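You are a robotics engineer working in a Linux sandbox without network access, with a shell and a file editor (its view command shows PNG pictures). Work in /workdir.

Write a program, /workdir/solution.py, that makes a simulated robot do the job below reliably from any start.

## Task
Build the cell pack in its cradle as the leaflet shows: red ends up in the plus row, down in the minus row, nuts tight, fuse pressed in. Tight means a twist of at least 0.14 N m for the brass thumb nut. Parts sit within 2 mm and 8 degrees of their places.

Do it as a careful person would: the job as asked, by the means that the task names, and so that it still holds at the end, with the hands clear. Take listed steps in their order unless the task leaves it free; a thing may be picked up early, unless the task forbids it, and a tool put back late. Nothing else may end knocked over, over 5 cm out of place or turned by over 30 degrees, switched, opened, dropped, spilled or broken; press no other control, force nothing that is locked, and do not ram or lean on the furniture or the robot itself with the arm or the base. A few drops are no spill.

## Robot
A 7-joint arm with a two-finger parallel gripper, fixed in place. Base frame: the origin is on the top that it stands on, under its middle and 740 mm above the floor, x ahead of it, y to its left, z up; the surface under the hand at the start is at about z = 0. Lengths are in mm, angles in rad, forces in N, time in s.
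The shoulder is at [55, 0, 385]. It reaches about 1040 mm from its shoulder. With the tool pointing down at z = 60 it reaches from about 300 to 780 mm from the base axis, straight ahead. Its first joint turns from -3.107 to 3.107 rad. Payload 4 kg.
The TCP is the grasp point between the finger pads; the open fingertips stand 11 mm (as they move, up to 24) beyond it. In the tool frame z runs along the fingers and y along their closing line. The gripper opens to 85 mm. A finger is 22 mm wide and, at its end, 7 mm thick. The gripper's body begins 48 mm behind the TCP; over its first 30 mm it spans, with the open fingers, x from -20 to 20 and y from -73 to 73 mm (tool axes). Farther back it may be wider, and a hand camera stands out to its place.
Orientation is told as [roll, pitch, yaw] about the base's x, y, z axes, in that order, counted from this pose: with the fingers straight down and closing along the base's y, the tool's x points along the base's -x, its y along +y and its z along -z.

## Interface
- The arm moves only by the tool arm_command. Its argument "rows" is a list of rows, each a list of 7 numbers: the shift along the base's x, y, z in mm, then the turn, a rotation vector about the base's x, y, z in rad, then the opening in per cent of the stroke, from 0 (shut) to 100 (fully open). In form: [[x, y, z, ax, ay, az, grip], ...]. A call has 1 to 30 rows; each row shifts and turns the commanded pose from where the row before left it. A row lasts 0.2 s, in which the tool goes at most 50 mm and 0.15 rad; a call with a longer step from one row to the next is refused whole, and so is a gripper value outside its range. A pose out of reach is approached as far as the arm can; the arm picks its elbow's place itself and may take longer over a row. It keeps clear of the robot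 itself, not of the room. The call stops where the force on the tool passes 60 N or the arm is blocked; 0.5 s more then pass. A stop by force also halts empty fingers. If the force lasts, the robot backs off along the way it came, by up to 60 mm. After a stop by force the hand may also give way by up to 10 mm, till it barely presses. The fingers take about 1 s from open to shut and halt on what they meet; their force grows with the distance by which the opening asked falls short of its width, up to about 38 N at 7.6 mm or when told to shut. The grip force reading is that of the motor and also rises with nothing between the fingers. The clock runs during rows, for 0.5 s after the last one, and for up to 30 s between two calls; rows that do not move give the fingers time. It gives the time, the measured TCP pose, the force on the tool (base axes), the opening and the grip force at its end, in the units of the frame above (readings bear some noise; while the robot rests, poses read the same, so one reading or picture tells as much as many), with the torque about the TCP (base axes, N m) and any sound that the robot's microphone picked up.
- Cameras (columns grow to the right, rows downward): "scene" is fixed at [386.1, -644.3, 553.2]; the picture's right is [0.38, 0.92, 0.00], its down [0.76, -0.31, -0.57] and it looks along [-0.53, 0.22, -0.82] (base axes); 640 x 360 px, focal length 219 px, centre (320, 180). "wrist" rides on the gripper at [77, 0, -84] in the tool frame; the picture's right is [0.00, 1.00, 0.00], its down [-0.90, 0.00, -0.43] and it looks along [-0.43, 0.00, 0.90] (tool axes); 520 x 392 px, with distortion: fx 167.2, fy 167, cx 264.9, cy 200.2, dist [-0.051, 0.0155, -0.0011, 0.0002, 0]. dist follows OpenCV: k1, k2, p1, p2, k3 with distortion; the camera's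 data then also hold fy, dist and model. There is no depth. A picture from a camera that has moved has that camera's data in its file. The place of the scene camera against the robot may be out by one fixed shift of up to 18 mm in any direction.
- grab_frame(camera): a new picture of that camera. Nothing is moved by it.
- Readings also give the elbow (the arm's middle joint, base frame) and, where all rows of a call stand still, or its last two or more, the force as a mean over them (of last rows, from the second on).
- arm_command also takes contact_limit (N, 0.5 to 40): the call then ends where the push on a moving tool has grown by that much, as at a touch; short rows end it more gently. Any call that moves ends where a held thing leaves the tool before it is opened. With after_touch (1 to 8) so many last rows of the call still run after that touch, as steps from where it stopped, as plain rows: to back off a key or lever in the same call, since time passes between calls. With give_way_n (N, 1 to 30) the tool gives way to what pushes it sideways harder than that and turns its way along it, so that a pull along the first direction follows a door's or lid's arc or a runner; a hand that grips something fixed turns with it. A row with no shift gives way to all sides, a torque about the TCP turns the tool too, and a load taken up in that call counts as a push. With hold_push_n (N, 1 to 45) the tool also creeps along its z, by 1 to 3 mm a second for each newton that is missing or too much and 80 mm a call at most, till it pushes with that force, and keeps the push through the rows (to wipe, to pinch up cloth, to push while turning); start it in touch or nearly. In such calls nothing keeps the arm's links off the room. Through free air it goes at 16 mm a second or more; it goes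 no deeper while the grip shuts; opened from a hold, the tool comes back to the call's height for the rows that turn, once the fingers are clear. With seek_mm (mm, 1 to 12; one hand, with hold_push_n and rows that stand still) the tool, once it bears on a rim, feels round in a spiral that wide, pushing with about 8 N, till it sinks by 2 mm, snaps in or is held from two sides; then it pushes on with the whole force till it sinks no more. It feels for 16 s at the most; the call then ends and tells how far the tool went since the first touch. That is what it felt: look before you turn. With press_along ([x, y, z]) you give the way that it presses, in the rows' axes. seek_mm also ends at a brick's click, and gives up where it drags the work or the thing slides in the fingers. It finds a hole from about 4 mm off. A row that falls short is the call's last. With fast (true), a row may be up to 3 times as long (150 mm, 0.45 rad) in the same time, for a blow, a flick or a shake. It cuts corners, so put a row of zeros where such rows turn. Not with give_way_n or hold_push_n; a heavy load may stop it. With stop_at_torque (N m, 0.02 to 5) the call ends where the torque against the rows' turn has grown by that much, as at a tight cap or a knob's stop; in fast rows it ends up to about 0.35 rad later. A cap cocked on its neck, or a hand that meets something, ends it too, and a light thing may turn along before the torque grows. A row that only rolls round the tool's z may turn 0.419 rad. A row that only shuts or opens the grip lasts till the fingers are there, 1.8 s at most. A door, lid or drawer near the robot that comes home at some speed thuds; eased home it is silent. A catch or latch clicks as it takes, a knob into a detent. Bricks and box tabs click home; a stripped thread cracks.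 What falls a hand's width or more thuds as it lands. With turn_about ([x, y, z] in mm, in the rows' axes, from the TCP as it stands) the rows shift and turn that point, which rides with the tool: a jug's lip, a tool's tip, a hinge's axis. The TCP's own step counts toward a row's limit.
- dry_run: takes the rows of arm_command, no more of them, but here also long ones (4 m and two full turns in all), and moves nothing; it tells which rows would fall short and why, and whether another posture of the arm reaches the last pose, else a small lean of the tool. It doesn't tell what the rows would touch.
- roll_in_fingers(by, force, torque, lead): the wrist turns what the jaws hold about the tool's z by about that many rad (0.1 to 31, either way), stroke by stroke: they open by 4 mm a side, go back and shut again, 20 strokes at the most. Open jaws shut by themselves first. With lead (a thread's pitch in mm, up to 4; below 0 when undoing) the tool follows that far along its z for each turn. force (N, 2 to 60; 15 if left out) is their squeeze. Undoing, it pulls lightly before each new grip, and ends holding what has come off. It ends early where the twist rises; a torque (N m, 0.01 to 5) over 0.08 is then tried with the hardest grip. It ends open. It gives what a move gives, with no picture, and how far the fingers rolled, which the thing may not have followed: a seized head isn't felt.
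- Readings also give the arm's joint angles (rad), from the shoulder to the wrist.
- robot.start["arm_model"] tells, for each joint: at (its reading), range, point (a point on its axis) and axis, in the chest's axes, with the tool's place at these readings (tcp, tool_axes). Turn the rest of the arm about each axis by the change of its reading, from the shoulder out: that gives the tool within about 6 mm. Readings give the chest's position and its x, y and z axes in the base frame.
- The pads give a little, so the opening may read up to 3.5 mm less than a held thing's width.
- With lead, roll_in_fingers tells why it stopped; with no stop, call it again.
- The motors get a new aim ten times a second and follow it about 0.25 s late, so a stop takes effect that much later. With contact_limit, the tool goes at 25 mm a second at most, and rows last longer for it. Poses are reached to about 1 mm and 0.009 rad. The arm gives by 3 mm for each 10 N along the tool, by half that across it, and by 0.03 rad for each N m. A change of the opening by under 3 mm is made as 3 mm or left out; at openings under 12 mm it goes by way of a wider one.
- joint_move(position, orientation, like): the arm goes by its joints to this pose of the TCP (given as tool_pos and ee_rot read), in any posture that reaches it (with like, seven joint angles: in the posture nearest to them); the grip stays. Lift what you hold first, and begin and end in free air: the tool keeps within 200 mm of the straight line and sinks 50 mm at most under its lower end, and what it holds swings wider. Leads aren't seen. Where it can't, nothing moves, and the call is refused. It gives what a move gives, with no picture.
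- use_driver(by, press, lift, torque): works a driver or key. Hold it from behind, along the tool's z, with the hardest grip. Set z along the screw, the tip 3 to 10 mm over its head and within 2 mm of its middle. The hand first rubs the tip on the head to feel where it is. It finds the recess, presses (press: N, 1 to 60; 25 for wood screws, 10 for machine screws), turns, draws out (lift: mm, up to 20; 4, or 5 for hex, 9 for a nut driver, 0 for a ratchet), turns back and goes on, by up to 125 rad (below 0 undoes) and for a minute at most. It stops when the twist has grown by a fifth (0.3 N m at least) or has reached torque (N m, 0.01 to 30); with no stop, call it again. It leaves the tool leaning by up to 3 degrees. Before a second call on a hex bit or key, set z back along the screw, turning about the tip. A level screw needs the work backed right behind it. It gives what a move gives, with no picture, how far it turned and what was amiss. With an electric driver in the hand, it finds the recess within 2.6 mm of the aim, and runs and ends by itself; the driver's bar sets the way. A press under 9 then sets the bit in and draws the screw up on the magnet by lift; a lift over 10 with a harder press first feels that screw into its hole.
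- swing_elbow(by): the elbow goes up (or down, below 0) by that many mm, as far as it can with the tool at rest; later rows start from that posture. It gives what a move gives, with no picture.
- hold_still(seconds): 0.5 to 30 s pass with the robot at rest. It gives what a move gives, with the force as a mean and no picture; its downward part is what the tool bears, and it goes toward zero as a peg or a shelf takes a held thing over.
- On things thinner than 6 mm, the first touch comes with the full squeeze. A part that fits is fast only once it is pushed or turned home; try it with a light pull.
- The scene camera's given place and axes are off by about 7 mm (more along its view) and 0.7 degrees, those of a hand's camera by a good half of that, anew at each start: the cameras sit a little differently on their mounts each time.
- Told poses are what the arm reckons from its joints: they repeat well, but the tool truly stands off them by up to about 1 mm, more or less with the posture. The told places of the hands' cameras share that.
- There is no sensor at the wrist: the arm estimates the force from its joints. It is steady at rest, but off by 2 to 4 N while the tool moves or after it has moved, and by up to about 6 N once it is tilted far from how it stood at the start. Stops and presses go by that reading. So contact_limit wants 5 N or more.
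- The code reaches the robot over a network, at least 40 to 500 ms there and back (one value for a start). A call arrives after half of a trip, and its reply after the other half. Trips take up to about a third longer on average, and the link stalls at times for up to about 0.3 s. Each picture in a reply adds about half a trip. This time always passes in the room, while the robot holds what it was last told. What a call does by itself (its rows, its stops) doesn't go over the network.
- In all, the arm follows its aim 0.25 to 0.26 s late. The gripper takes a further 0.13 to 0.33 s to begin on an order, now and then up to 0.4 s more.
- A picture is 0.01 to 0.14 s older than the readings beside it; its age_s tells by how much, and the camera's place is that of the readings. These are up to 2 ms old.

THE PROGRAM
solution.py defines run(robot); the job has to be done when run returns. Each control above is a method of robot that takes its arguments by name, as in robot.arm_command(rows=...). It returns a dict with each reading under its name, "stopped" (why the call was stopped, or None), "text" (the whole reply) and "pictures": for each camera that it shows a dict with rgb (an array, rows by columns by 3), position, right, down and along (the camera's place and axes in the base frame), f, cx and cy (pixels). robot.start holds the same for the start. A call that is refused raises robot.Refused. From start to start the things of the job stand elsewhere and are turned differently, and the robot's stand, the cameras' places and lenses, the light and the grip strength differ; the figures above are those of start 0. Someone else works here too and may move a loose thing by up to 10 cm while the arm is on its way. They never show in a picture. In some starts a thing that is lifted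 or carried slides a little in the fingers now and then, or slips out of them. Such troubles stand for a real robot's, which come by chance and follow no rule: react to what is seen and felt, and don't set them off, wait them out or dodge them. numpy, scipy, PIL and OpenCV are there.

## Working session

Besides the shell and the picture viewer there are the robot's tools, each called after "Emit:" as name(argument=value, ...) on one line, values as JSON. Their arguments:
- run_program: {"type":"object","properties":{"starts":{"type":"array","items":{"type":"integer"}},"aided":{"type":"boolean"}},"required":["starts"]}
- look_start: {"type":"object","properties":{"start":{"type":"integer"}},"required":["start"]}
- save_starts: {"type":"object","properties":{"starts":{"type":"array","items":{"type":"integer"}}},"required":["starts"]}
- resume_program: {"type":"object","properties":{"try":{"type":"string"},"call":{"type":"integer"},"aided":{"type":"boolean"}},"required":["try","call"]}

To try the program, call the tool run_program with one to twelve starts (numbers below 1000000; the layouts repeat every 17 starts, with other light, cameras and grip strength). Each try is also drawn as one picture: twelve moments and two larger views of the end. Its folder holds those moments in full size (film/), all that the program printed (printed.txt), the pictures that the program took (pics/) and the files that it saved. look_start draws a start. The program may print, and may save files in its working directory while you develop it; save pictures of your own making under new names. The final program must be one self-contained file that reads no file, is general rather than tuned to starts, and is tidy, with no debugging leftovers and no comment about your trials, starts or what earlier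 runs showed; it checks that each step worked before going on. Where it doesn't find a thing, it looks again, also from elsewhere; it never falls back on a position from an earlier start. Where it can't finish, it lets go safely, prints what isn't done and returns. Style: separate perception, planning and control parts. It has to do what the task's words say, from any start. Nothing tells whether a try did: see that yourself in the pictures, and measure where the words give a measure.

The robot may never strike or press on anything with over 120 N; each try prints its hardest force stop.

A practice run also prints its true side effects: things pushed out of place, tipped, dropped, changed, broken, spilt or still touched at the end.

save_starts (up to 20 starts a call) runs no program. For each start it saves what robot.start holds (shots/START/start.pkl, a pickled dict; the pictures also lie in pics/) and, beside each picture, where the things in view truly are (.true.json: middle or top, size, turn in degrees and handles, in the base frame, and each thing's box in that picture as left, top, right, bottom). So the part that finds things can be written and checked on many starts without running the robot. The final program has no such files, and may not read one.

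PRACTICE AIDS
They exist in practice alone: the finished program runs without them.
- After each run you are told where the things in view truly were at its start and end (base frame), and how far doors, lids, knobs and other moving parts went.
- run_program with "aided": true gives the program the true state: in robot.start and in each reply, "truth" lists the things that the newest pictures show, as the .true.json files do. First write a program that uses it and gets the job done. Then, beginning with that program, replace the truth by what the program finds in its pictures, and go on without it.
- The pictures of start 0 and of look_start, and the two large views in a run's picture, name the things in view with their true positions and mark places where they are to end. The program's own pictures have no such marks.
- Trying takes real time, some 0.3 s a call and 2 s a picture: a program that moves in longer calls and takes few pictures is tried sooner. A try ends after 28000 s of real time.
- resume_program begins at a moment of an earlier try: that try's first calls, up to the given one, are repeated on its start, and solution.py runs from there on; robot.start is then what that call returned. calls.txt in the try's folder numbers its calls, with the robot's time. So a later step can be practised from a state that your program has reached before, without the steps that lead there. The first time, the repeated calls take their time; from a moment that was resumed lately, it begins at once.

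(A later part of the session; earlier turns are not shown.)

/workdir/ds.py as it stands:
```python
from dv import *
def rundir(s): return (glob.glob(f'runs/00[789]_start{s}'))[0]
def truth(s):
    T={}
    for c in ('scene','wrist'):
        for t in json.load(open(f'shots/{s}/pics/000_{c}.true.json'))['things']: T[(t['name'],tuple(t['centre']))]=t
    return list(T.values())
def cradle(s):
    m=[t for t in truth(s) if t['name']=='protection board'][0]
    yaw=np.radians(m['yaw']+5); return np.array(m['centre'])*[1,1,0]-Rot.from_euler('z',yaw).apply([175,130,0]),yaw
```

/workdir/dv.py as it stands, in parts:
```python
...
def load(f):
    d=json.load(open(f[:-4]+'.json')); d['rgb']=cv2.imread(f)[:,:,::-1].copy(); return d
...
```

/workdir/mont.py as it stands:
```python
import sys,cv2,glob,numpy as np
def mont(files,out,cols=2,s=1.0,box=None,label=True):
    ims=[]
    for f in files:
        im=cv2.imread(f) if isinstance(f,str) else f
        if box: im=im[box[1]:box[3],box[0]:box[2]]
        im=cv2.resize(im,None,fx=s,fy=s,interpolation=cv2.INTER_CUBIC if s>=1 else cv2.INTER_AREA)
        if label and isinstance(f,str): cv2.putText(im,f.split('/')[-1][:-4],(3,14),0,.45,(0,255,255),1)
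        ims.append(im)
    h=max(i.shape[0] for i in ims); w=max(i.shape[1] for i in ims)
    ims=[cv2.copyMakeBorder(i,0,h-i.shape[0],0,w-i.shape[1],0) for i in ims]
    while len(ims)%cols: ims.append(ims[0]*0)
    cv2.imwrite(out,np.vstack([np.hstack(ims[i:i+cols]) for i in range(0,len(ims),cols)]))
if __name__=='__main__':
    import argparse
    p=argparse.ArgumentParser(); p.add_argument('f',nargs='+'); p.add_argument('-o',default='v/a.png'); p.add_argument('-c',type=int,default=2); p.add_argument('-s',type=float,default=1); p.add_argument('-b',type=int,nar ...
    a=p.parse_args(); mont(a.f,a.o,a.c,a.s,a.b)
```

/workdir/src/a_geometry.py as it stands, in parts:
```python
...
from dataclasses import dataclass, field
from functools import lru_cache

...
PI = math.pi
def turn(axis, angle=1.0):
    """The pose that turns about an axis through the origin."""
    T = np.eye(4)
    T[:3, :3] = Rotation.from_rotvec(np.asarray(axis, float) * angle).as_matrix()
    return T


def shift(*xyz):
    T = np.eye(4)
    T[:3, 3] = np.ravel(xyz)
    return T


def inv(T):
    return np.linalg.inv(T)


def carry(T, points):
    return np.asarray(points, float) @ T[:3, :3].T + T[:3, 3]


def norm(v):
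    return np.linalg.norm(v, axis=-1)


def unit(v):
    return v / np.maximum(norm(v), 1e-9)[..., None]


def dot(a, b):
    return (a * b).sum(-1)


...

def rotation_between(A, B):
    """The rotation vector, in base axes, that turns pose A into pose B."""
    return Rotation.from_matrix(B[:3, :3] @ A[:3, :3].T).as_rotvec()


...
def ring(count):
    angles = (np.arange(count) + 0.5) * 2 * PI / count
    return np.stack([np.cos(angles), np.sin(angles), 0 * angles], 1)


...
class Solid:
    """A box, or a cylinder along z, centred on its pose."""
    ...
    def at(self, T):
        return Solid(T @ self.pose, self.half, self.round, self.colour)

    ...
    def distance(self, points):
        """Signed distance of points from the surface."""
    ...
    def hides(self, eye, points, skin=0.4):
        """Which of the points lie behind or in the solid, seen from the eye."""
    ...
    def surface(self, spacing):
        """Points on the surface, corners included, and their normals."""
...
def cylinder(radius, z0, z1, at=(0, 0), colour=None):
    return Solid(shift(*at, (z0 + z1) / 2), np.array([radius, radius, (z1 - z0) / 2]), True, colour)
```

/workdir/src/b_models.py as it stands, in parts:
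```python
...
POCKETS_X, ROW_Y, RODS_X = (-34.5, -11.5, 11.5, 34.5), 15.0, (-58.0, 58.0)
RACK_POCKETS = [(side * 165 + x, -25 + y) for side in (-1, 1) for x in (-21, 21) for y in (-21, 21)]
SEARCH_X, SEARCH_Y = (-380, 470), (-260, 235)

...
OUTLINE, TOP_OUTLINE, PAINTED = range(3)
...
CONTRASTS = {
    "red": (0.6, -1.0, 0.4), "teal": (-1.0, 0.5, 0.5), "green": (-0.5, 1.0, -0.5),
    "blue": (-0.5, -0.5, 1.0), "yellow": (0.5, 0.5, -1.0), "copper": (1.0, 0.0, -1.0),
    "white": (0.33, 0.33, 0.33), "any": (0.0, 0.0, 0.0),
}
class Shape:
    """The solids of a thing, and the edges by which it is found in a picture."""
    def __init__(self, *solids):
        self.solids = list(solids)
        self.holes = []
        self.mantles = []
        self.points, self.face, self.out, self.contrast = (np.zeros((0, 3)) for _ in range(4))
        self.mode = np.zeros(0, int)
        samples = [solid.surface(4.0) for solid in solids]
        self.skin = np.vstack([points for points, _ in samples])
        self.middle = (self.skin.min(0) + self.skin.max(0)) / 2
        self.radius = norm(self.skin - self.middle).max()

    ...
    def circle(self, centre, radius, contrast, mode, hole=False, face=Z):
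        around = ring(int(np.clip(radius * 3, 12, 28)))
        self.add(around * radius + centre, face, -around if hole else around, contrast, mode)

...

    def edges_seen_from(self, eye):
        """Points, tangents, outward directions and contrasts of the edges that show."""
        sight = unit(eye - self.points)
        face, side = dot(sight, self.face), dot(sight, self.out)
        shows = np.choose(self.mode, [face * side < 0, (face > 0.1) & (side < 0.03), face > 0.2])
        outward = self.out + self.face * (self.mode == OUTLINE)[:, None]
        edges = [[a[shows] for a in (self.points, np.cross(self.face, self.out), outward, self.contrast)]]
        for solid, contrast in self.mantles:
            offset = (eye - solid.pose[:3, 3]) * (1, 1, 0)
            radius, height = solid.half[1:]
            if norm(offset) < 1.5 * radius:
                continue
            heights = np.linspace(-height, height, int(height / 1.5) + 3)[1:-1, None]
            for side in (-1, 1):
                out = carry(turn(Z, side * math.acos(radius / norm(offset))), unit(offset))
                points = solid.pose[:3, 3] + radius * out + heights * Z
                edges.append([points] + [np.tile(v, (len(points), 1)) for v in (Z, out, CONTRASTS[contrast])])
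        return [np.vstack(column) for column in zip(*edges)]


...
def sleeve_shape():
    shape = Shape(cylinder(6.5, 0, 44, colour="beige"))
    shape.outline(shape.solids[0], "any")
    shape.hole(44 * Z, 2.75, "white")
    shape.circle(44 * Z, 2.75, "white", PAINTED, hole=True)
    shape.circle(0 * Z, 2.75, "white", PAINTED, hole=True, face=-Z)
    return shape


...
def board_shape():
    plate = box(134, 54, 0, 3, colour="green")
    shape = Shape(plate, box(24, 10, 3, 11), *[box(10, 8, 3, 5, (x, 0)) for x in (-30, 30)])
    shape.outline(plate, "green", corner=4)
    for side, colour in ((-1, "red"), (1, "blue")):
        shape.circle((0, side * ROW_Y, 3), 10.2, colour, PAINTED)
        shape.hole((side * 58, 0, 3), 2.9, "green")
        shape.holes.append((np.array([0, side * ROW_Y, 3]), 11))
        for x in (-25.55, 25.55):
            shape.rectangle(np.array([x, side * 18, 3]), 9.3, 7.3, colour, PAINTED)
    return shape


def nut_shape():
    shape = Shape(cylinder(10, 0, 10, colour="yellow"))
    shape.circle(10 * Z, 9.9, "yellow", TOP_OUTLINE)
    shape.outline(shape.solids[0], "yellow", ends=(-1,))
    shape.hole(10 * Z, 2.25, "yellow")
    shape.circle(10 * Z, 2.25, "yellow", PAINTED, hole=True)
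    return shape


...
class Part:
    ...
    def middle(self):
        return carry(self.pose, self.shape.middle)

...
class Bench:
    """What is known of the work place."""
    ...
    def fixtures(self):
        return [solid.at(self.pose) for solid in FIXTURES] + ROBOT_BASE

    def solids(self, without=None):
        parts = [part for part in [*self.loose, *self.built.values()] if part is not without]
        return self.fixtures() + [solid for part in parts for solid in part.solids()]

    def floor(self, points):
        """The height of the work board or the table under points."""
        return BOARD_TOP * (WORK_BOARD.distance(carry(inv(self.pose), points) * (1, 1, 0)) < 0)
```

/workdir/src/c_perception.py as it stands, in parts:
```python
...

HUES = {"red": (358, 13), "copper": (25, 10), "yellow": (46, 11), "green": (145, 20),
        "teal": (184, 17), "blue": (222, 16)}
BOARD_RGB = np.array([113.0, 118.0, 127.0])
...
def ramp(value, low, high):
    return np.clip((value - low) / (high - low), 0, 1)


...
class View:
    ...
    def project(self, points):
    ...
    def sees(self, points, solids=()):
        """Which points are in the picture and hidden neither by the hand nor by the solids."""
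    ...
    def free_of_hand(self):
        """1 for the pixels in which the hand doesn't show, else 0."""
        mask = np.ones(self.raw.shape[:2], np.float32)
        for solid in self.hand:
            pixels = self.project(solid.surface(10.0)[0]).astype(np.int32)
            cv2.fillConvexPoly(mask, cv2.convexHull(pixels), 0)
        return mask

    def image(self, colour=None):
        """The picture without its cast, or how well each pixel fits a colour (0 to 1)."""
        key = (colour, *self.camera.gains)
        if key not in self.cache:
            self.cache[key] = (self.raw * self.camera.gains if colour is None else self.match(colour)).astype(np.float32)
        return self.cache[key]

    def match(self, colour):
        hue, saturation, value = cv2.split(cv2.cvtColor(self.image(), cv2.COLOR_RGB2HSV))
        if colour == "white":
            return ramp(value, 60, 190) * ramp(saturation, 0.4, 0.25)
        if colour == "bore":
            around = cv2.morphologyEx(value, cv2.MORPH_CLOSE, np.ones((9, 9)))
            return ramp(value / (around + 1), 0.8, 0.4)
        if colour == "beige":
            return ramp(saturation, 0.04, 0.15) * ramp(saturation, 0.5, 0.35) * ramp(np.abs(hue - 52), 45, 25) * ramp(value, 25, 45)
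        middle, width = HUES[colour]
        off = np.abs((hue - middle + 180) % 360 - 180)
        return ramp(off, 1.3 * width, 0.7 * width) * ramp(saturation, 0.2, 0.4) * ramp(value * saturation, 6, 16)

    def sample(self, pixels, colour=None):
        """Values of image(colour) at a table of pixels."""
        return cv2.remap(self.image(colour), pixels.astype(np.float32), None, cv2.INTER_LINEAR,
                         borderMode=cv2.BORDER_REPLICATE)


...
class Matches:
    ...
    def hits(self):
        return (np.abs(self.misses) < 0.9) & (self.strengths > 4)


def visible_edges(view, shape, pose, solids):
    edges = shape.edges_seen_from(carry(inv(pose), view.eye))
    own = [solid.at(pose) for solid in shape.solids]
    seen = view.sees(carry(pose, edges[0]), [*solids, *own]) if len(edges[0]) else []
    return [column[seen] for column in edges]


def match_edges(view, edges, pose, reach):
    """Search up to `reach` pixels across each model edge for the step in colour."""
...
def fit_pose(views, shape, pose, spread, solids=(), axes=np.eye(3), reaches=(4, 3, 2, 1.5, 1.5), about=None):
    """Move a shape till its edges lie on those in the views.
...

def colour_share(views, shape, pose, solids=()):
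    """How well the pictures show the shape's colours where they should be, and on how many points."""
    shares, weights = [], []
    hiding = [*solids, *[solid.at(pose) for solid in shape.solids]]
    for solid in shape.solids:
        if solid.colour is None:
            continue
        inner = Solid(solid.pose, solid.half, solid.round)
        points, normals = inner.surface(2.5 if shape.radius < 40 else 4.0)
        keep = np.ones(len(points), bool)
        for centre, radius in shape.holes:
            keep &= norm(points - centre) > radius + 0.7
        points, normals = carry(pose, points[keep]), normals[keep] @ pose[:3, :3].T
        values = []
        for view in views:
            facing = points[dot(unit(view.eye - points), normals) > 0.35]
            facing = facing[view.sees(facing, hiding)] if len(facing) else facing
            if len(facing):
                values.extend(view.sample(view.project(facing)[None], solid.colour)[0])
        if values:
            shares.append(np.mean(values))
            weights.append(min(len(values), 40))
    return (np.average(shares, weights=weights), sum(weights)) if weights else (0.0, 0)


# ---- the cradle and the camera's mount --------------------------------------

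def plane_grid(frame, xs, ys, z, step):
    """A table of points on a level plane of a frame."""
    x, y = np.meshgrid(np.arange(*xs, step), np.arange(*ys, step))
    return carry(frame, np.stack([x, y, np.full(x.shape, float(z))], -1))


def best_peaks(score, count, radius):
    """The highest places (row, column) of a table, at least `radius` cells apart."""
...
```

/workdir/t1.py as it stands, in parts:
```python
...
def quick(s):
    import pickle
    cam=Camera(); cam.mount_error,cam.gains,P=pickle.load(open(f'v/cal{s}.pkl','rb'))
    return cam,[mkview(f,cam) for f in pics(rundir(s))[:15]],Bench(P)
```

```bash
cd /workdir && cat > src/d_finding.py <<'E'
# ---- finding the loose parts ------------------------------------------------

class Scan:
    """The colours in the space above the bench, as far as several views agree on them."""
    STEP, MARGIN = 2.0, 50

    def __init__(self, views, bench):
        self.views = [(view, view.free_of_hand()) for view in views]
        self.ground = plane_grid(bench.pose, SEARCH_X, SEARCH_Y, 0, self.STEP)
        self.ground[..., 2] = bench.floor(self.ground)
        self.sights, self.layers = {}, {}

    def sight(self, height):
        """For each view: where a layer lies in it, and how much the view counts there."""
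        if height not in self.sights:
            points = self.ground + height * Z
            self.sights[height] = []
            for view, free in self.views:
                pixels = view.project(points).astype(np.float32)
                weight = cv2.remap(free, pixels, None, cv2.INTER_NEAREST) / norm(points - view.eye)
                weight *= ~ROBOT_BASE[0].hides(view.eye, points.reshape(-1, 3)).reshape(weight.shape)
                self.sights[height].append((view, pixels, weight.astype(np.float32)))
        return self.sights[height]

    def layer(self, colour, height):
        if (colour, height) not in self.layers:
            total = sum(view.sample(pixels, colour) * weight for view, pixels, weight in self.sight(height))
            mean = total / (sum(weight for _, _, weight in self.sight(height)) + 1e-3)
            self.layers[colour, height] = np.pad(mean, self.MARGIN)
        return self.layers[colour, height]

    def mean(self, colour, points):
        """The mean of a colour over a pattern of points, for every place of the pattern."""
        rows, columns = self.ground.shape[:2]
        total = np.zeros((rows, columns), np.float32)
        for x, y, height in points:
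            i, j = (self.MARGIN + round(v / self.STEP) for v in (y, x))
            total += self.layer(colour, 6 * int(height / 6) + 2)[i:i + rows, j:j + columns]
        return total / len(points)


class Rest:
    """One way in which a kind of part lies on a level floor, and its pattern of colours."""

    def __init__(self, kind, tilt=np.eye(4), yaw_span=0.0, raised=0.0):
        self.kind, shape = kind, SHAPES[kind]
        self.pose = shift(*-carry(tilt, shape.middle)[:2], raised - carry(tilt, shape.skin)[:, 2].min()) @ tilt
        self.yaws = np.arange(0, yaw_span or 1e-3, min(0.4, 5 / shape.radius))
        self.pattern = [(solid.colour, *self.probes(shape, solid)) for solid in shape.solids if solid.colour]
        if kind == "cell" and tilt[2, 2] < -0.5:
            del self.pattern[1]     # a rack may hide the red end
        if kind == "sleeve" and not yaw_span:
            self.pattern.append(("bore", [44 * Z], ring(6) * 5 + 44 * Z))

    def probes(self, shape, solid):
        """Points within a solid, where its colour should show, and beside it, where it should not."""
        pick = np.random.default_rng(0).permutation
        inside = Solid(solid.pose, np.maximum(solid.half - 2.5, 0.1), solid.round).surface(4.0)[0]
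        for centre, radius in shape.holes:
            inside = inside[norm((inside - centre)[:, :2 if radius > 9 else 3]) > radius]
        placed = solid.at(self.pose)
        points, normals = placed.surface(4.0)
        beside = pick((points + 6 * normals)[np.abs(normals[:, 2]) < 0.3])[:16]
        beside[:, 2] = placed.pose[2, 3]
        openings = [carry(self.pose, centre) for centre, radius in shape.holes if radius > 9]
        return pick(carry(self.pose, inside))[:28], np.array([*beside, *openings, *openings])

    def score(self, scan, yaw):
        spin = turn(Z, yaw)
        scores = [scan.mean(colour, carry(spin, inside)) - scan.mean(colour, carry(spin, beside))
                  for colour, inside, beside in self.pattern]
        return np.prod(np.maximum(scores, 0), 0) ** (1 / len(scores))

    def guesses(self, scan, bench, count):
        scores = np.array([self.score(scan, yaw) for yaw in self.yaws])
        score, poses = scores.max(0), []
        for row, column in best_peaks(score, count, 6):
            if score[row, column] > max(0.1, 0.4 * score.max()):
                spin = turn(Z, heading(bench.pose[:3, 0]) + self.yaws[scores[:, row, column].argmax()])
                poses.append(shift(scan.ground[row, column]) @ spin @ self.pose)
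        return poses


ON_SIDE, UPSIDE_DOWN = turn(X, PI / 2), turn(X, PI)
RESTS = [
    Rest("cell"), Rest("cell", UPSIDE_DOWN), Rest("cell", ON_SIDE, 2 * PI),
    Rest("sleeve"), Rest("sleeve", ON_SIDE, PI), Rest("nut"), Rest("fuse", ON_SIDE, 2 * PI),
    Rest("grid", yaw_span=PI, raised=4), Rest("board", yaw_span=PI, raised=4),
    *[Rest(bar, tilt, span, raised) for bar in ("plus bar", "minus bar")
      for tilt, span, raised in ((np.eye(4), PI, 3), (ON_SIDE, 2 * PI, 0))],
]


def nearest_views(views, point, count, solids=()):
    seeing = [view for view in views if view.sees(point[None], solids)[0]]
    return sorted(seeing, key=lambda view: norm(view.eye - point))[:count]


def measure(views, part, bench, spread=(4, 4, 4, 0.15, 0.15, 0.15)):
    """The part as it fits the views best, with a score (0 to 1) for its edges and colours."""
    solids, shape = bench.solids(without=part), part.shape
    near = [solid for solid in solids if solid.distance(part.middle) < 250]
    pose, edges = fit_pose(views, shape, part.pose, spread, near, reaches=(5, 4, 3, 2, 1.5, 1.5))
    colours, _ = colour_share(views, shape, pose, near)
    return Part(part.kind, pose, math.sqrt(edges * colours))
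E
python3 - <<'E'
s=open('/workdir/src/a_geometry.py').read()
s=s.replace('''def rotation_between(A, B):''','''def heading(v):
    return math.atan2(v[1], v[0])


def rotation_between(A, B):''')
open('/workdir/src/a_geometry.py','w').write(s)
E
cat > t2.py <<'E'
from t1 import *
NAMES={'cell':'pack cell','sleeve':'spacer sleeve','grid':'cell grid','plus bar':'bus bar','minus bar':'bus bar','board':'protection board','nut':'brass thumb nut','fuse':'blade fuse'}
for s in map(int,sys.argv[1:]):
    cam,vs,b=quick(s); T=truth(s); t=time.time()
    scan=Scan(vs[2:],b)
    print('start',s)
    for r in RESTS:
        g=r.guesses(scan,b,10 if r.kind=='cell' else 6); out=[]
        for P in g:
            p=Part(r.kind,P); p=measure(nearest_views(vs[2:],p.middle,6),p,b)
            d=min([norm(p.middle-t['centre']) for t in T if t['name']==NAMES[r.kind]],default=99)
            out.append('%.2f%s'%(p.score,'(%.1f)'%d if d<10 else ''))
        print('  ',r.kind,round(r.pose[2,2]),' '.join(out))
    print(time.time()-t)
E
python3 t2.py 0 3 16
```

```text
start 0
   cell 1 0.78(1.0) 0.80(0.7) 0.80(1.5) 0.87(0.9) 0.38(7.9)
   cell -1 0.85(0.7) 0.90(0.4) 0.88(0.9) 0.82(0.5) 0.35(4.8) 0.38(1.4) 0.35(3.6) 0.30 0.40(4.4) 0.44(3.1)
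   cell 0 0.21 0.23 0.12 0.17 0.19 0.15 0.17 0.31 0.23 0.15
   sleeve 1 0.45(0.8) 0.56(1.1)
   sleeve 0 0.32 0.25 0.49 0.27 0.49 0.32
   nut 1 0.88(1.1) 0.49 0.77(1.3) 0.39 0.45 0.25
   fuse 0 0.88 0.65 0.64 0.81 0.84 0.62
   grid 1 0.91(1.1) 0.71 0.38 0.31 0.48 0.28
   board 1 0.63(1.2) 0.42(3.1) 0.28 0.33(8.6) 0.31 0.17
   plus bar 1 0.60(1.3)
   plus bar 0 0.26(4.2) 0.16
   minus bar 1 0.67(1.2)
   minus bar 0 0.52(8.3) 0.16 0.21
8.367483854293823
start 3
   cell 1 0.76(1.0) 0.78(0.8) 0.72(0.7)
   cell -1 0.80(0.3) 0.88(1.0) 0.85(0.7) 0.84(0.7) 0.33(4.1) 0.30(2.6) 0.45(4.1) 0.33(4.0) 0.36 0.21
   cell 0 0.74(1.6) 0.46(4.8) 0.30 0.32
   sleeve 1 0.45(0.9) 0.23(0.4)
   sleeve 0 0.30 0.28 0.29 0.27 0.15 0.21
   nut 1 0.78(0.7) 0.54 0.85(0.6) 0.37 0.38 0.34
   fuse 0 0.73 0.73 0.65 0.59 0.63 0.70
   grid 1 0.94(0.2) 0.21 0.36 0.25 0.31 0.26
   board 1 0.63(0.9) 0.30 0.36(9.6) 0.33(8.5) 0.22 0.32
   plus bar 1 0.59(0.3)
   plus bar 0 0.42(4.2) 0.17
   minus bar 1 0.74(0.8)
   minus bar 0 0.53 0.21
6.753140211105347
start 16
   cell 1 0.83(1.1) 0.82(0.7) 0.82(1.0) 0.80(0.5) 0.45(3.5) 0.37(5.8)
   cell -1 0.90(0.8) 0.88(0.2) 0.88(0.3) 0.89(0.7) 0.34(1.5) 0.34(2.0) 0.36(3.5) 0.31(1.4) 0.30 0.44(3.6)
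   cell 0 0.30 0.23 0.13 0.14 0.21 0.13 0.18 0.24 0.19 0.17
   sleeve 1 0.55(0.6)
   sleeve 0 0.51 0.31 0.27 0.25 0.30 0.24
   nut 1 0.84(0.9) 0.72(0.9) 0.80 0.38 0.24 0.20
   fuse 0 0.89 0.66 0.62 0.78 0.53 0.65
   grid 1 0.93(1.2) 0.24 0.32 0.22 0.21 0.42
   board 1 0.62(0.9) 0.39(5.2) 0.27 0.35(8.4) 0.31 0.19
   plus bar 1 0.62(0.7) 0.41(7.5)
   plus bar 0 0.27(3.2) 0.40(4.0) 0.16 0.17
   minus bar 1 0.70(0.8)
   minus bar 0 0.43(2.4) 0.34(4.5) 0.43
7.230443239212036
```

```bash
cd /workdir && cat > ov.py <<'E'
from t1 import *
from mont import mont
NAMES={'cell':'pack cell','sleeve':'spacer sleeve','grid':'cell grid','plus bar':'bus bar','minus bar':'bus bar','board':'protection board','nut':'brass thumb nut','fuse':'blade fuse'}
def overlay(v,shape,pose,solids=(),size=None,out=240,draw=True):
    m=carry(pose,shape.middle); u=v.project(m); r=size or np.abs(v.project(carry(pose,shape.skin))-u).max()+8
    k=out/(2*r); M=np.array([[k,0,out/2-k*u[0]],[0,k,out/2-k*u[1]]])
    im=cv2.warpAffine(np.clip(v.image(),0,255).astype(np.uint8)[:,:,::-1].copy(),M,(out,out),flags=cv2.INTER_CUBIC)
    e=visible_edges(v,shape,pose,solids)
    if len(e[0]) and draw:
        mt=match_edges(v,e,pose,1.5)
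        for p,h in zip(v.project(mt.points),mt.hits()):
            cv2.circle(im,tuple(np.round((k*(p-u)+out/2)*4).astype(int)),4,(0,255,0) if h else (255,0,255),-1,cv2.LINE_AA,2)
    return im
E
cat > t2.py <<'E'
from ov import *
ims=[]
s=0
cam,vs,b=quick(s); scan=Scan(vs[2:],b)
for r,n in ((3,2),(6,3),(8,1),(9,1),(11,1)):
    r=RESTS[r]
    for P in r.guesses(scan,b,n):
        p=Part(r.kind,P); V=nearest_views(vs[2:],p.middle,6); p=measure(V,p,b)
        print(r.kind,p.middle.round(1),round(p.score,2),colour_share(V,p.shape,p.pose))
        ims+=[overlay(v,p.shape,p.pose,b.solids()) for v in V]
mont(ims,'v/a.png',6,.85)
E
python3 t2.py
```

```text
sleeve [ 184.7 -437.7   32.1] 0.45 (np.float64(0.23203501105308533), 40)
sleeve [ 227.7 -764.5   33. ] 0.56 (np.float64(0.38447609543800354), 40)
fuse [ 177.1 -739.    12.3] 0.88 (np.float64(0.836024284362793), 40)
fuse [ 337.5 -489.4   16.5] 0.65 (np.float64(0.8285738229751587), 40)
fuse [ 450.6 -457.4   16. ] 0.64 (np.float64(0.8313100934028625), 40)
board [ 384.7 -606.1   22.5] 0.63 (np.float64(0.6248084306716919), 40)
plus bar [ 329.4 -240.8   24.1] 0.6 (np.float64(0.5267623364925385), 80)
minus bar [ 407.2 -256.8   22.7] 0.67 (np.float64(0.5359231531620026), 80)
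```

View /workdir/v/a.png

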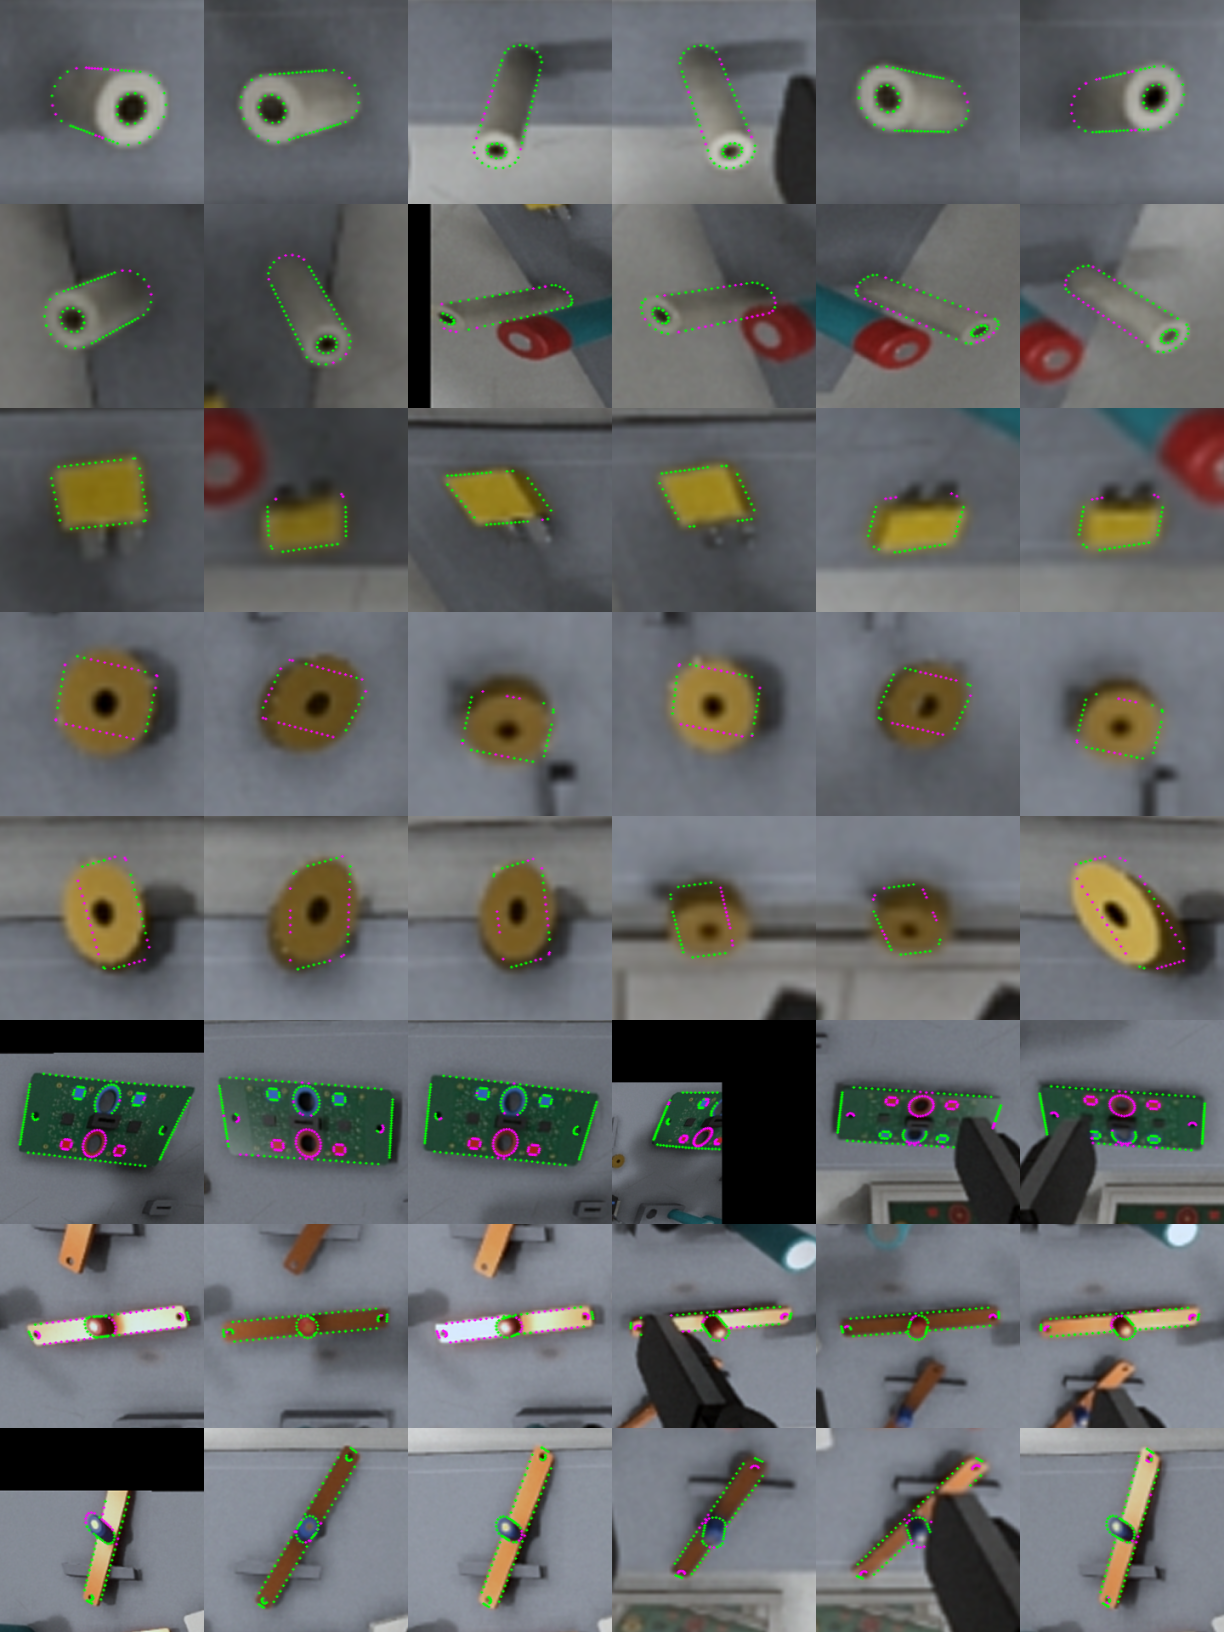

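```bash
cd /workdir && python3 - <<'E'
from ds import *
for s in range(17):
    for t in truth(s):
        if 'fuse' in t['name']: print(s,t)
print({t['name'] for s in range(17) for t in truth(s)})
E
grep -il fuse runs/*/*.txt | head
```

```text
{'cell pack work board', 'pack cell', 'protection board', 'cell pack leaflet', 'spacer sleeve', 'brass thumb nut', 'bus bar', 'cell grid'}
runs/003_start2/printed.txt
```

```bash
cd /workdir && grep -io ".\{200\}fuse.\{300\}" runs/003_start2/printed.txt | head -3; cat > t2.py <<'E'
from ov import *
import pickle
ims=[];F={}
for s in range(17):
    cam,vs,b=quick(s); scan=Scan(vs[2:],b); r=RESTS[6]; c=[]
    for P in r.guesses(scan,b,6):
        p=Part(r.kind,P); V=nearest_views(vs[2:],p.middle,6); c.append((measure(V,p,b),V))
    c=[x for x in c if carry(inv(b.pose),x[0].middle)[0]>-300]
    p,V=max(c,key=lambda x:x[0].score); F[s]=p.pose
    print(s,carry(inv(b.pose),p.middle).round(1),[round(x[0].score,2) for x in c])
    ims+=[overlay(v,p.shape,p.pose,b.solids(),draw=False,out=150) for v in V[:3]]
pickle.dump(F,open('v/fuses.pkl','wb'))
mont(ims,'v/a.png',9,1)
E
python3 t2.py
```

```text
0 [308.1 -78.1  12.3] [0.88, 0.65, 0.64, 0.81, 0.84, 0.62]
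1 [338.3 -55.5  11.5] [0.7, 0.68, 0.67, 0.69, 0.69, 0.7]
2 [373.7  19.2   1.1] [0.83, 0.64, 0.58, 0.6, 0.78, 0.77]
3 [231.9  24.6  12. ] [0.73, 0.73, 0.65, 0.59, 0.63, 0.7]
4 [259.6 -75.7  12.4] [0.87, 0.66, 0.68, 0.71, 0.63, 0.68]
5 [253.9 -78.3  12.7] [0.84, 0.64, 0.67, 0.66, 0.68, 0.64]
6 [271.4 -71.7  12.2] [0.85, 0.67, 0.68, 0.67, 0.7, 0.85]
7 [300.1 -38.5  12.3] [0.85, 0.59, 0.62, 0.63, 0.75, 0.54]
8 [310.9   8.5  12.2] [0.84, 0.65, 0.67, 0.67, 0.84, 0.56]
9 [231.1 -59.4  12.6] [0.86, 0.61, 0.57, 0.82, 0.54, 0.66]
10 [358.7   6.8   6.2] [0.67, 0.65, 0.84, 0.63, 0.67, 0.7]
11 [ 258.  -118.6    1.3] [0.82, 0.64, 0.7, 0.65, 0.59, 0.84]
12 [100.8  41.7  11. ] [0.83, 0.65, 0.65, 0.87, 0.67, 0.68]
13 [ 229.5 -165.7    1. ] [0.83, 0.67, 0.67, 0.7, 0.66, 0.79]
14 [267.5 -87.2  11.6] [0.84, 0.68, 0.62, 0.73, 0.87, 0.66]
15 [ 222.9 -227.5    2.9] [0.66, 0.68, 0.78, 0.69, 0.73, 0.64]
16 [334.5 -39.   14.9] [0.89, 0.66, 0.62, 0.78, 0.53, 0.65]
```

View /workdir/v/a.png

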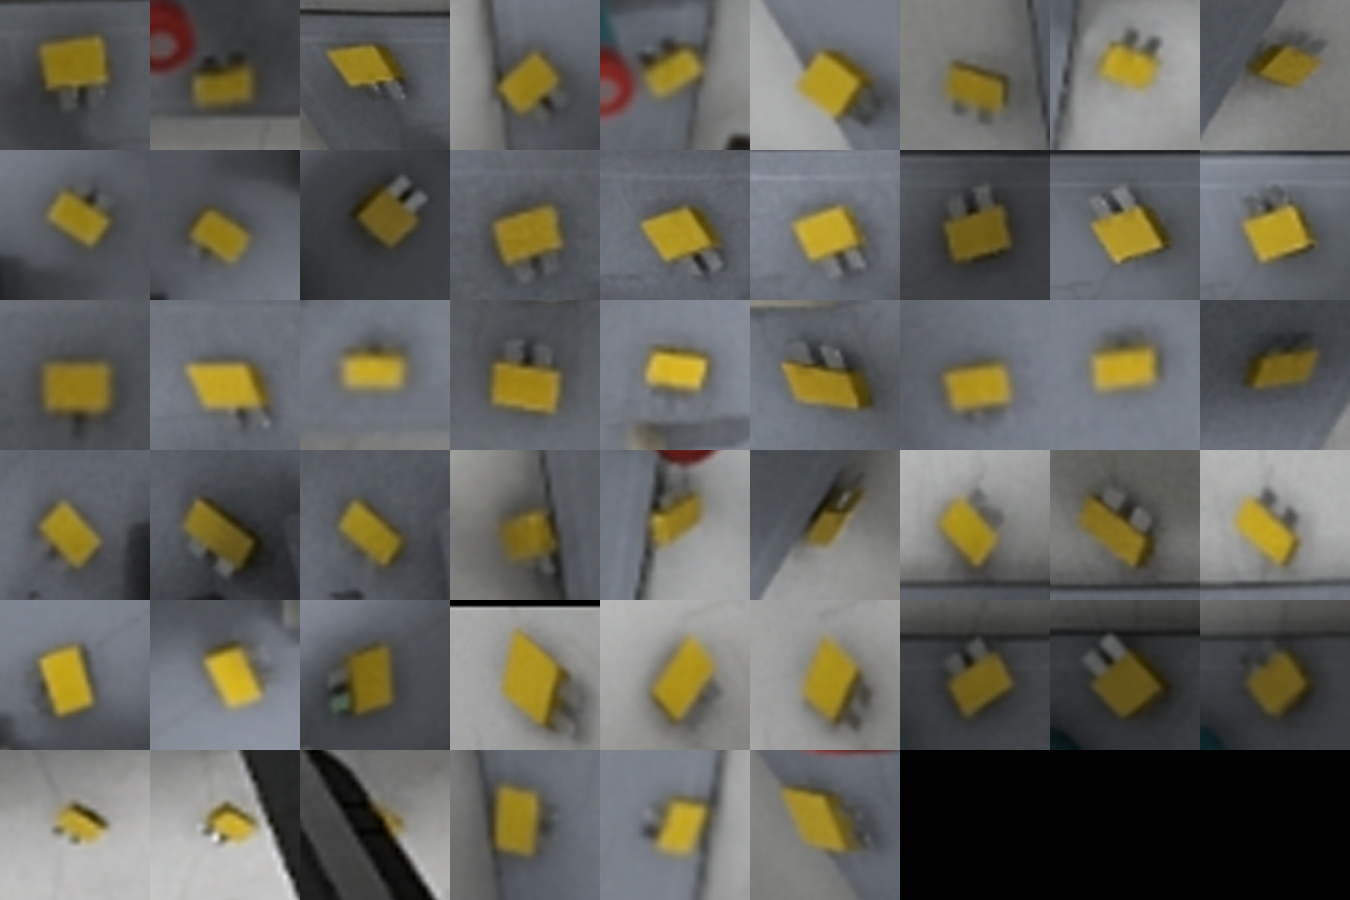

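```bash
cd /workdir && cat > t2.py <<'E'
from ov import *
import pickle
F=pickle.load(open('v/fuses.pkl','rb'))
def col(vs,P,b):
    c=[]
    for v in vs:
        Q=P[v.sees(P,b.fixtures())]
        if len(Q): c+=list(v.sample(v.project(Q)[None])[0])
    c=np.array(c); w=((c[:,0]+c[:,1])/2-c[:,2])/c.max(1); h=cv2.cvtColor(c[None].astype(np.float32),cv2.COLOR_RGB2HSV)[0]
    return np.percentile(w,[10,50,90]).round(2).tolist(),np.percentile(h[:,0],[10,50,90]).round().astype(int).tolist(),round(float(np.median(h[:,2])))
for s in range(17):
    cam,vs,b=quick(s); T=truth(s); vs=vs[2:]
    sl=np.vstack([np.array(t['centre'])+np.outer([-10,0,10],Z) for t in T if t['name']=='spacer sleeve' and t['tilt']<5])
    tb=carry(b.pose,[(x,y,0) for x in range(-100,300,20) for y in (-130,-160,-190)])
    nu=np.vstack([np.array(t['centre'])+ring(6)*6+4*Z for t in T if 'nut' in t['name']])
    fu=carry(F[s],[(x,0,z) for x in (-4,0,4) for z in (11,14)])
    print(s,'sl',col(vs,sl,b),'tb',col(vs,tb,b)[::2],'nut',col(vs,nu,b)[1],'fuse',col(vs,fu,b)[1])
E
python3 t2.py
```

```text
0 sl ([0.07, 0.08, 0.1], [43, 48, 54], 107) tb ([-0.01, 0.01, 0.03], 136) nut [39, 41, 53] fuse [48, 49, 49]
1 sl ([0.07, 0.09, 0.11], [44, 50, 58], 100) tb ([-0.01, 0.0, 0.02], 147) nut [40, 41, 42] fuse [47, 49, 144]
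2 sl ([0.07, 0.08, 0.09], [43, 49, 57], 98) tb ([-0.01, 0.0, 0.02], 145) nut [40, 41, 42] fuse [46, 47, 48]
3 sl ([-0.02, 0.06, 0.09], [44, 54, 190], 94) tb ([-0.02, -0.01, 0.03], 180) nut [40, 41, 43] fuse [46, 47, 52]
4 sl ([0.06, 0.08, 0.11], [40, 45, 53], 119) tb ([-0.01, 0.0, 0.03], 160) nut [40, 41, 42] fuse [47, 48, 49]
5 sl ([0.07, 0.1, 0.11], [43, 47, 53], 95) tb ([-0.01, 0.01, 0.04], 148) nut [39, 40, 42] fuse [46, 48, 49]Traceback (most recent call last):
  File "/workdir/t2.py", line 15, in <module>
    nu=np.vstack([np.array(t['centre'])+ring(6)*6+4*Z for t in T if 'nut' in t['name']])
    return _nx.concatenate(arrs, 0, dtype=dtype, casting=casting)
           ~~~~~~~~~~~~~~~^^^^^^^^^^^^^^^^^^^^^^^^^^^^^^^^^^^^^^^
ValueError: need at least one array to concatenate
```

```bash
cd /workdir && python3 - <<'E'
s=open('src/b_models.py').read()
s=s.replace('''        self.mantles = []
''','''        self.mantles = []
        self.marks = []
''')
s=s.replace('''    def edges_seen_from(self, eye):''','''    @cached_property
    def colours(self):
        """For each colour, points of the surface that have it and their normals."""
        patches = [(colour, np.array(points), np.tile(Z, (len(points), 1))) for colour, points in self.marks]
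        for solid in self.solids:
            if solid.colour:
                points, normals = solid.surface(2.5 if self.radius < 40 else 4.0)
                keep = solid.distance(points + 0.9 * np.roll(normals, 1, 1)) < 0.5 if not solid.round else np.ones(len(points), bool)
                for centre, radius in self.holes:
                    keep &= norm(points - centre) > radius + 0.7
                patches.append((solid.colour, points[keep], normals[keep]))
        return patches

    def edges_seen_from(self, eye):''')
s=s.replace('''                keep = solid.distance(points + 0.9 * np.roll(normals, 1, 1)) < 0.5 if not solid.round else np.ones(len(points), bool)
''','''                keep = np.ones(len(points), bool)
''')
s=s.replace('''    shape.circle(0 * Z, 2.75, "white", PAINTED, hole=True, face=-Z)
''','''    shape.circle(0 * Z, 2.75, "white", PAINTED, hole=True, face=-Z)
    shape.marks.append(("bore", ring(4) + 44 * Z))
''')
s=s.replace('''        shape.holes.append((np.array([0, side * ROW_Y, 3]), 11))
''','''        shape.holes.append((np.array([0, side * ROW_Y, 3]), 11))
        shape.marks.append((colour, [(x, side * 18, 3) for x in (-27, -24, 24, 27)]))
''')
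s=s.replace('''    shape = Shape(cylinder(10, 0, 10, colour="yellow"))''','''    shape = Shape(cylinder(10, 0, 10, colour="brass"))
    shape.marks.append(("bore", ring(4) * 0.7 + 10 * Z))''')
open('src/b_models.py','w').write(s)
s=open('src/a_geometry.py').read()
s=s.replace("from functools import lru_cache","from functools import cached_property, lru_cache")
open('src/a_geometry.py','w').write(s)
s=open('src/c_perception.py').read()
s=s.replace('''HUES = {"red": (358, 13), "copper": (25, 10), "yellow": (46, 11), "green": (145, 20),
        "teal": (184, 17), "blue": (222, 16)}''','''HUES = {"red": (358, 13), "copper": (25, 10), "brass": (38, 8), "yellow": (52, 9),
        "green": (145, 20), "teal": (184, 17), "blue": (222, 16)}''')
s=s.replace('''            return ramp(saturation, 0.04, 0.15) * ramp(saturation, 0.5, 0.35) * ramp(np.abs(hue - 52), 45, 25) * ramp(value, 25, 45)
''','''            warmth = self.image() @ np.float32(CONTRASTS["yellow"]) / (value + 1)
            return ramp(warmth, 0.03, 0.07) * ramp(saturation, 0.3, 0.2) * ramp(value, 25, 45)
''')
s=s.replace('''np.ones((9, 9))''','''np.ones((15, 15))''')
a=s.index('def colour_share'); b=s.index('# ---- the cradle and')
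s=s[:a]+'''def colour_share(views, shape, pose, solids=()):
    """How well the pictures show each of the shape's colours where it should be (0 to 1)."""
    shares, weights = [], []
    hiding = [*solids, *[solid.at(pose) for solid in shape.solids]]
    for colour, points, normals in shape.colours:
        points, normals, values = carry(pose, points), normals @ pose[:3, :3].T, []
        for view in views:
            facing = points[dot(unit(view.eye - points), normals) > 0.35]
            facing = facing[view.sees(facing, hiding)] if len(facing) else facing
            if len(facing):
                values.extend(view.sample(view.project(facing)[None], colour)[0])
        if values:
            shares.append(max(np.mean(values), 0.02))
            weights.append(min(len(values), 12))
    return math.exp(np.average(np.log(shares), weights=weights)) if shares else 0.0


'''+s[b:]
open('src/c_perception.py','w').write(s)
s=open('src/d_finding.py').read()
s=s.replace('''        if kind == "sleeve" and not yaw_span:
            self.pattern.append(("bore", [44 * Z], ring(6) * 5 + 44 * Z))
''','''        if tilt[2, 2] > 0.5:
            for colour, points in shape.marks:
                self.pattern.append((colour, carry(self.pose, points), carry(self.pose, ring(6) * 6 + points[0])))
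''')
s=s.replace('Rest("board", yaw_span=PI, raised=4)','Rest("board", yaw_span=2 * PI, raised=4)').replace('Rest("fuse", ON_SIDE, 2 * PI)','Rest("fuse", ON_SIDE, PI)')
s=s.replace('''    colours, _ = colour_share(views, shape, pose, near)
    return Part(part.kind, pose, math.sqrt(edges * colours))
''','''    return Part(part.kind, pose, math.sqrt(edges * colour_share(views, shape, pose, near)))


def overlaps(part, other):
    """Do two parts claim the same space?"""
    if norm(part.middle - other.middle) > part.shape.radius + other.shape.radius:
        return False
    return any(np.mean(np.min([solid.distance(carry(a.pose, a.shape.skin)) for solid in b.solids()], 0) < 0.5) > 0.2
               for a, b in ((part, other), (other, part)))


def find_parts(views, bench, wanted):
    """The loose parts that the views show: of each kind as many as wanted, or fewer."""
    scan, found = Scan(views, bench), []
    bare = Bench(bench.pose, [], bench.built)
    for rest in RESTS:
        if wanted.get(rest.kind):
            for pose in rest.guesses(scan, bench, wanted[rest.kind] + 5):
                guess = Part(rest.kind, pose)
                found.append(measure(nearest_views(views, guess.middle, 6), guess, bare))
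    for part in found:
        if carry(inv(bench.pose), part.middle)[0] < CABLES_X:
            part.score *= 0.7
    for part in sorted(found, key=lambda part: -part.score):
        missing = wanted[part.kind] - sum(other.kind == part.kind for other in bare.loose)
        if missing and part.score > 0.4 and not any(overlaps(part, other) for other in bare.parts()):
            bare.loose.append(part)
    return bare.loose, found
''')
open('src/d_finding.py','w').write(s)
s=open('src/b_models.py').read()
s=s.replace("SEARCH_X, SEARCH_Y = (-380, 470), (-260, 235)","SEARCH_X, SEARCH_Y, CABLES_X = (-400, 490), (-310, 235), -355")
s=s.replace('''    def solids(self, without=None):
        parts = [part for part in [*self.loose, *self.built.values()] if part is not without]
        return self.fixtures() + [solid for part in parts for solid in part.solids()]
''','''    def parts(self):
        return [*self.loose, *self.built.values()]

    def solids(self, without=None):
        return self.fixtures() + [solid for part in self.parts() if part is not without for solid in part.solids()]
''')
open('src/b_models.py','w').write(s)
E
cat > t3.py <<'E'
from ov import *
import pickle
from multiprocessing import Pool
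W={'cell':8,'sleeve':2,'grid':1,'plus bar':1,'minus bar':1,'board':1,'nut':2,'fuse':1}
def one(s):
    cam,vs,b=quick(s); T=truth(s); t=time.time()
    parts,found=find_parts(vs[2:],b,W); out=[]
    for k in W:
        o=[]
        for p in parts:
            if p.kind==k:
                d=min([norm(p.middle-t['centre']) for t in T if t['name']==NAMES[k]],default=99)
                o.append('%d%s'%(p.score*100,'' if d<2 else '(%.0f)'%d if d<10 else '?'))
        rest=[p.score for p in found if p.kind==k and not any(norm(p.middle-q.middle)<4 and abs(p.pose[2,2]-q.pose[2,2])<.1 for q in parts if q.kind==k)]
        out.append(k[:2]+':'+','.join(o)+'|%d'%(100*max(rest,default=0))+('!!' if len(o)<W[k] else ''))
    pickle.dump([(p.kind,p.pose,p.score) for p in parts],open(f'v/parts{s}.pkl','wb'))
    return '%d %s %.0fs'%(s,' '.join(out),time.time()-t)
if __name__=='__main__':
    cv2.setNumThreads(1)
    with Pool(2) as P:
        for r in P.imap(one,list(map(int,sys.argv[1:])) or range(17)): print(r)
E
OMP_NUM_THREADS=1 python3 t3.py
```

```text
0 ce:90,88,86,84,81,79,79,78|38 sl:82,80|35 gr:91|70 pl:59|24 mi:65|50 bo:89|29 nu:90,78|0 fu:87?|79 9s
1 ce:86,86,86,83,80,79,70,63|31 sl:81,80|36 gr:89|34 pl:66|29 mi:48|38 bo:87|29 nu:83,83|0 fu:67?|65 10s
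2 ce:90,89,88,88,85,85,83,77|46 sl:87,85|43 gr:93|38 pl:62|39 mi:68|45 bo:89|30 nu:85,84|0 fu:81?|76 8s
3 ce:87,85,84,80,78,76,73,72|46 sl:77,50|38 gr:94|36 pl:59|40 mi:73|47 bo:88|28 nu:85,82|0 fu:72?|70 8s
4 ce:90,89,84,83,83,81,80,78|43 sl:82,81|39 gr:92|27 pl:74|61 mi:73|47 bo:89|29 nu:89,86|0 fu:86?|81 8s
5 ce:93,92,90,89,87,87,86,85|46 sl:89,89|42 gr:93|36 pl:72|43 mi:61|37 bo:90|27 nu:88,84|34 fu:87?|84 8s
6 ce:88,85,85,84,82,78,77,72|28 sl:84,71|50 gr:93|40 pl:61|39 mi:60|43 bo:86|31 nu:83?,78?|0 fu:87?|84 8s
7 ce:94,92,91,90,88,86,85,85|31 sl:85,79|42 gr:93|73 pl:67(2)|53 mi:76|50 bo:91|27 nu:93,89|34 fu:84?|81 8s
8 ce:92,91,88,88,85,84,84,82|45 sl:76,73|39 gr:92|42 pl:67|32 mi:74|47 bo:89|29 nu:91,86|33 fu:84?|83 8s
9 ce:89,88,86,86,85,84,82,81|46 sl:78,71|26 gr:90|35 pl:56|38 mi:61|32 bo:89|28 nu:80,71|24 fu:85?|82 8s
10 ce:92,91,90,88,87,86,83,82|48 sl:87,78|31 gr:91|32 pl:67|43 mi:71|42 bo:90|29 nu:86,85|0 fu:81?|77 9s
11 ce:88,87,86,85,84,84,76,73|43 sl:78,75|39 gr:93|35 pl:61|44 mi:67|43 bo:88|31 nu:91,78|0 fu:79?|77 9s
12 ce:91,87,87,87,85,83,83,79|47 sl:84,79|44 gr:92|72 pl:70|26 mi:77|43 bo:89|28 nu:87,84|0 fu:82?|67 8s
13 ce:85,84,84,83(2),82,82,78,77|31 sl:80,71(2)|28 gr:93|71 pl:63|40 mi:61|51 bo:88|29 nu:85,72|0 fu:76?|67 8s
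14 ce:90,86,85,85,82,81,80,73|34 sl:83,77|34 gr:88|65 pl:66|38 mi:74|46 bo:88|29 nu:82,82|29 fu:83?|82 8s
15 ce:92,91,90,89,88,86,83,70(3)|42 sl:90,85|49 gr:93|37 pl:69|33 mi:76|46 bo:91|28 nu:87,86|0 fu:74?|69 7s
16 ce:90,89,88,87,82,82,81,80|39 sl:87,57(2)|44 gr:93|33 pl:61|39 mi:70|42 bo:87|27 nu:85,73|0 fu:88?|65 8s
```

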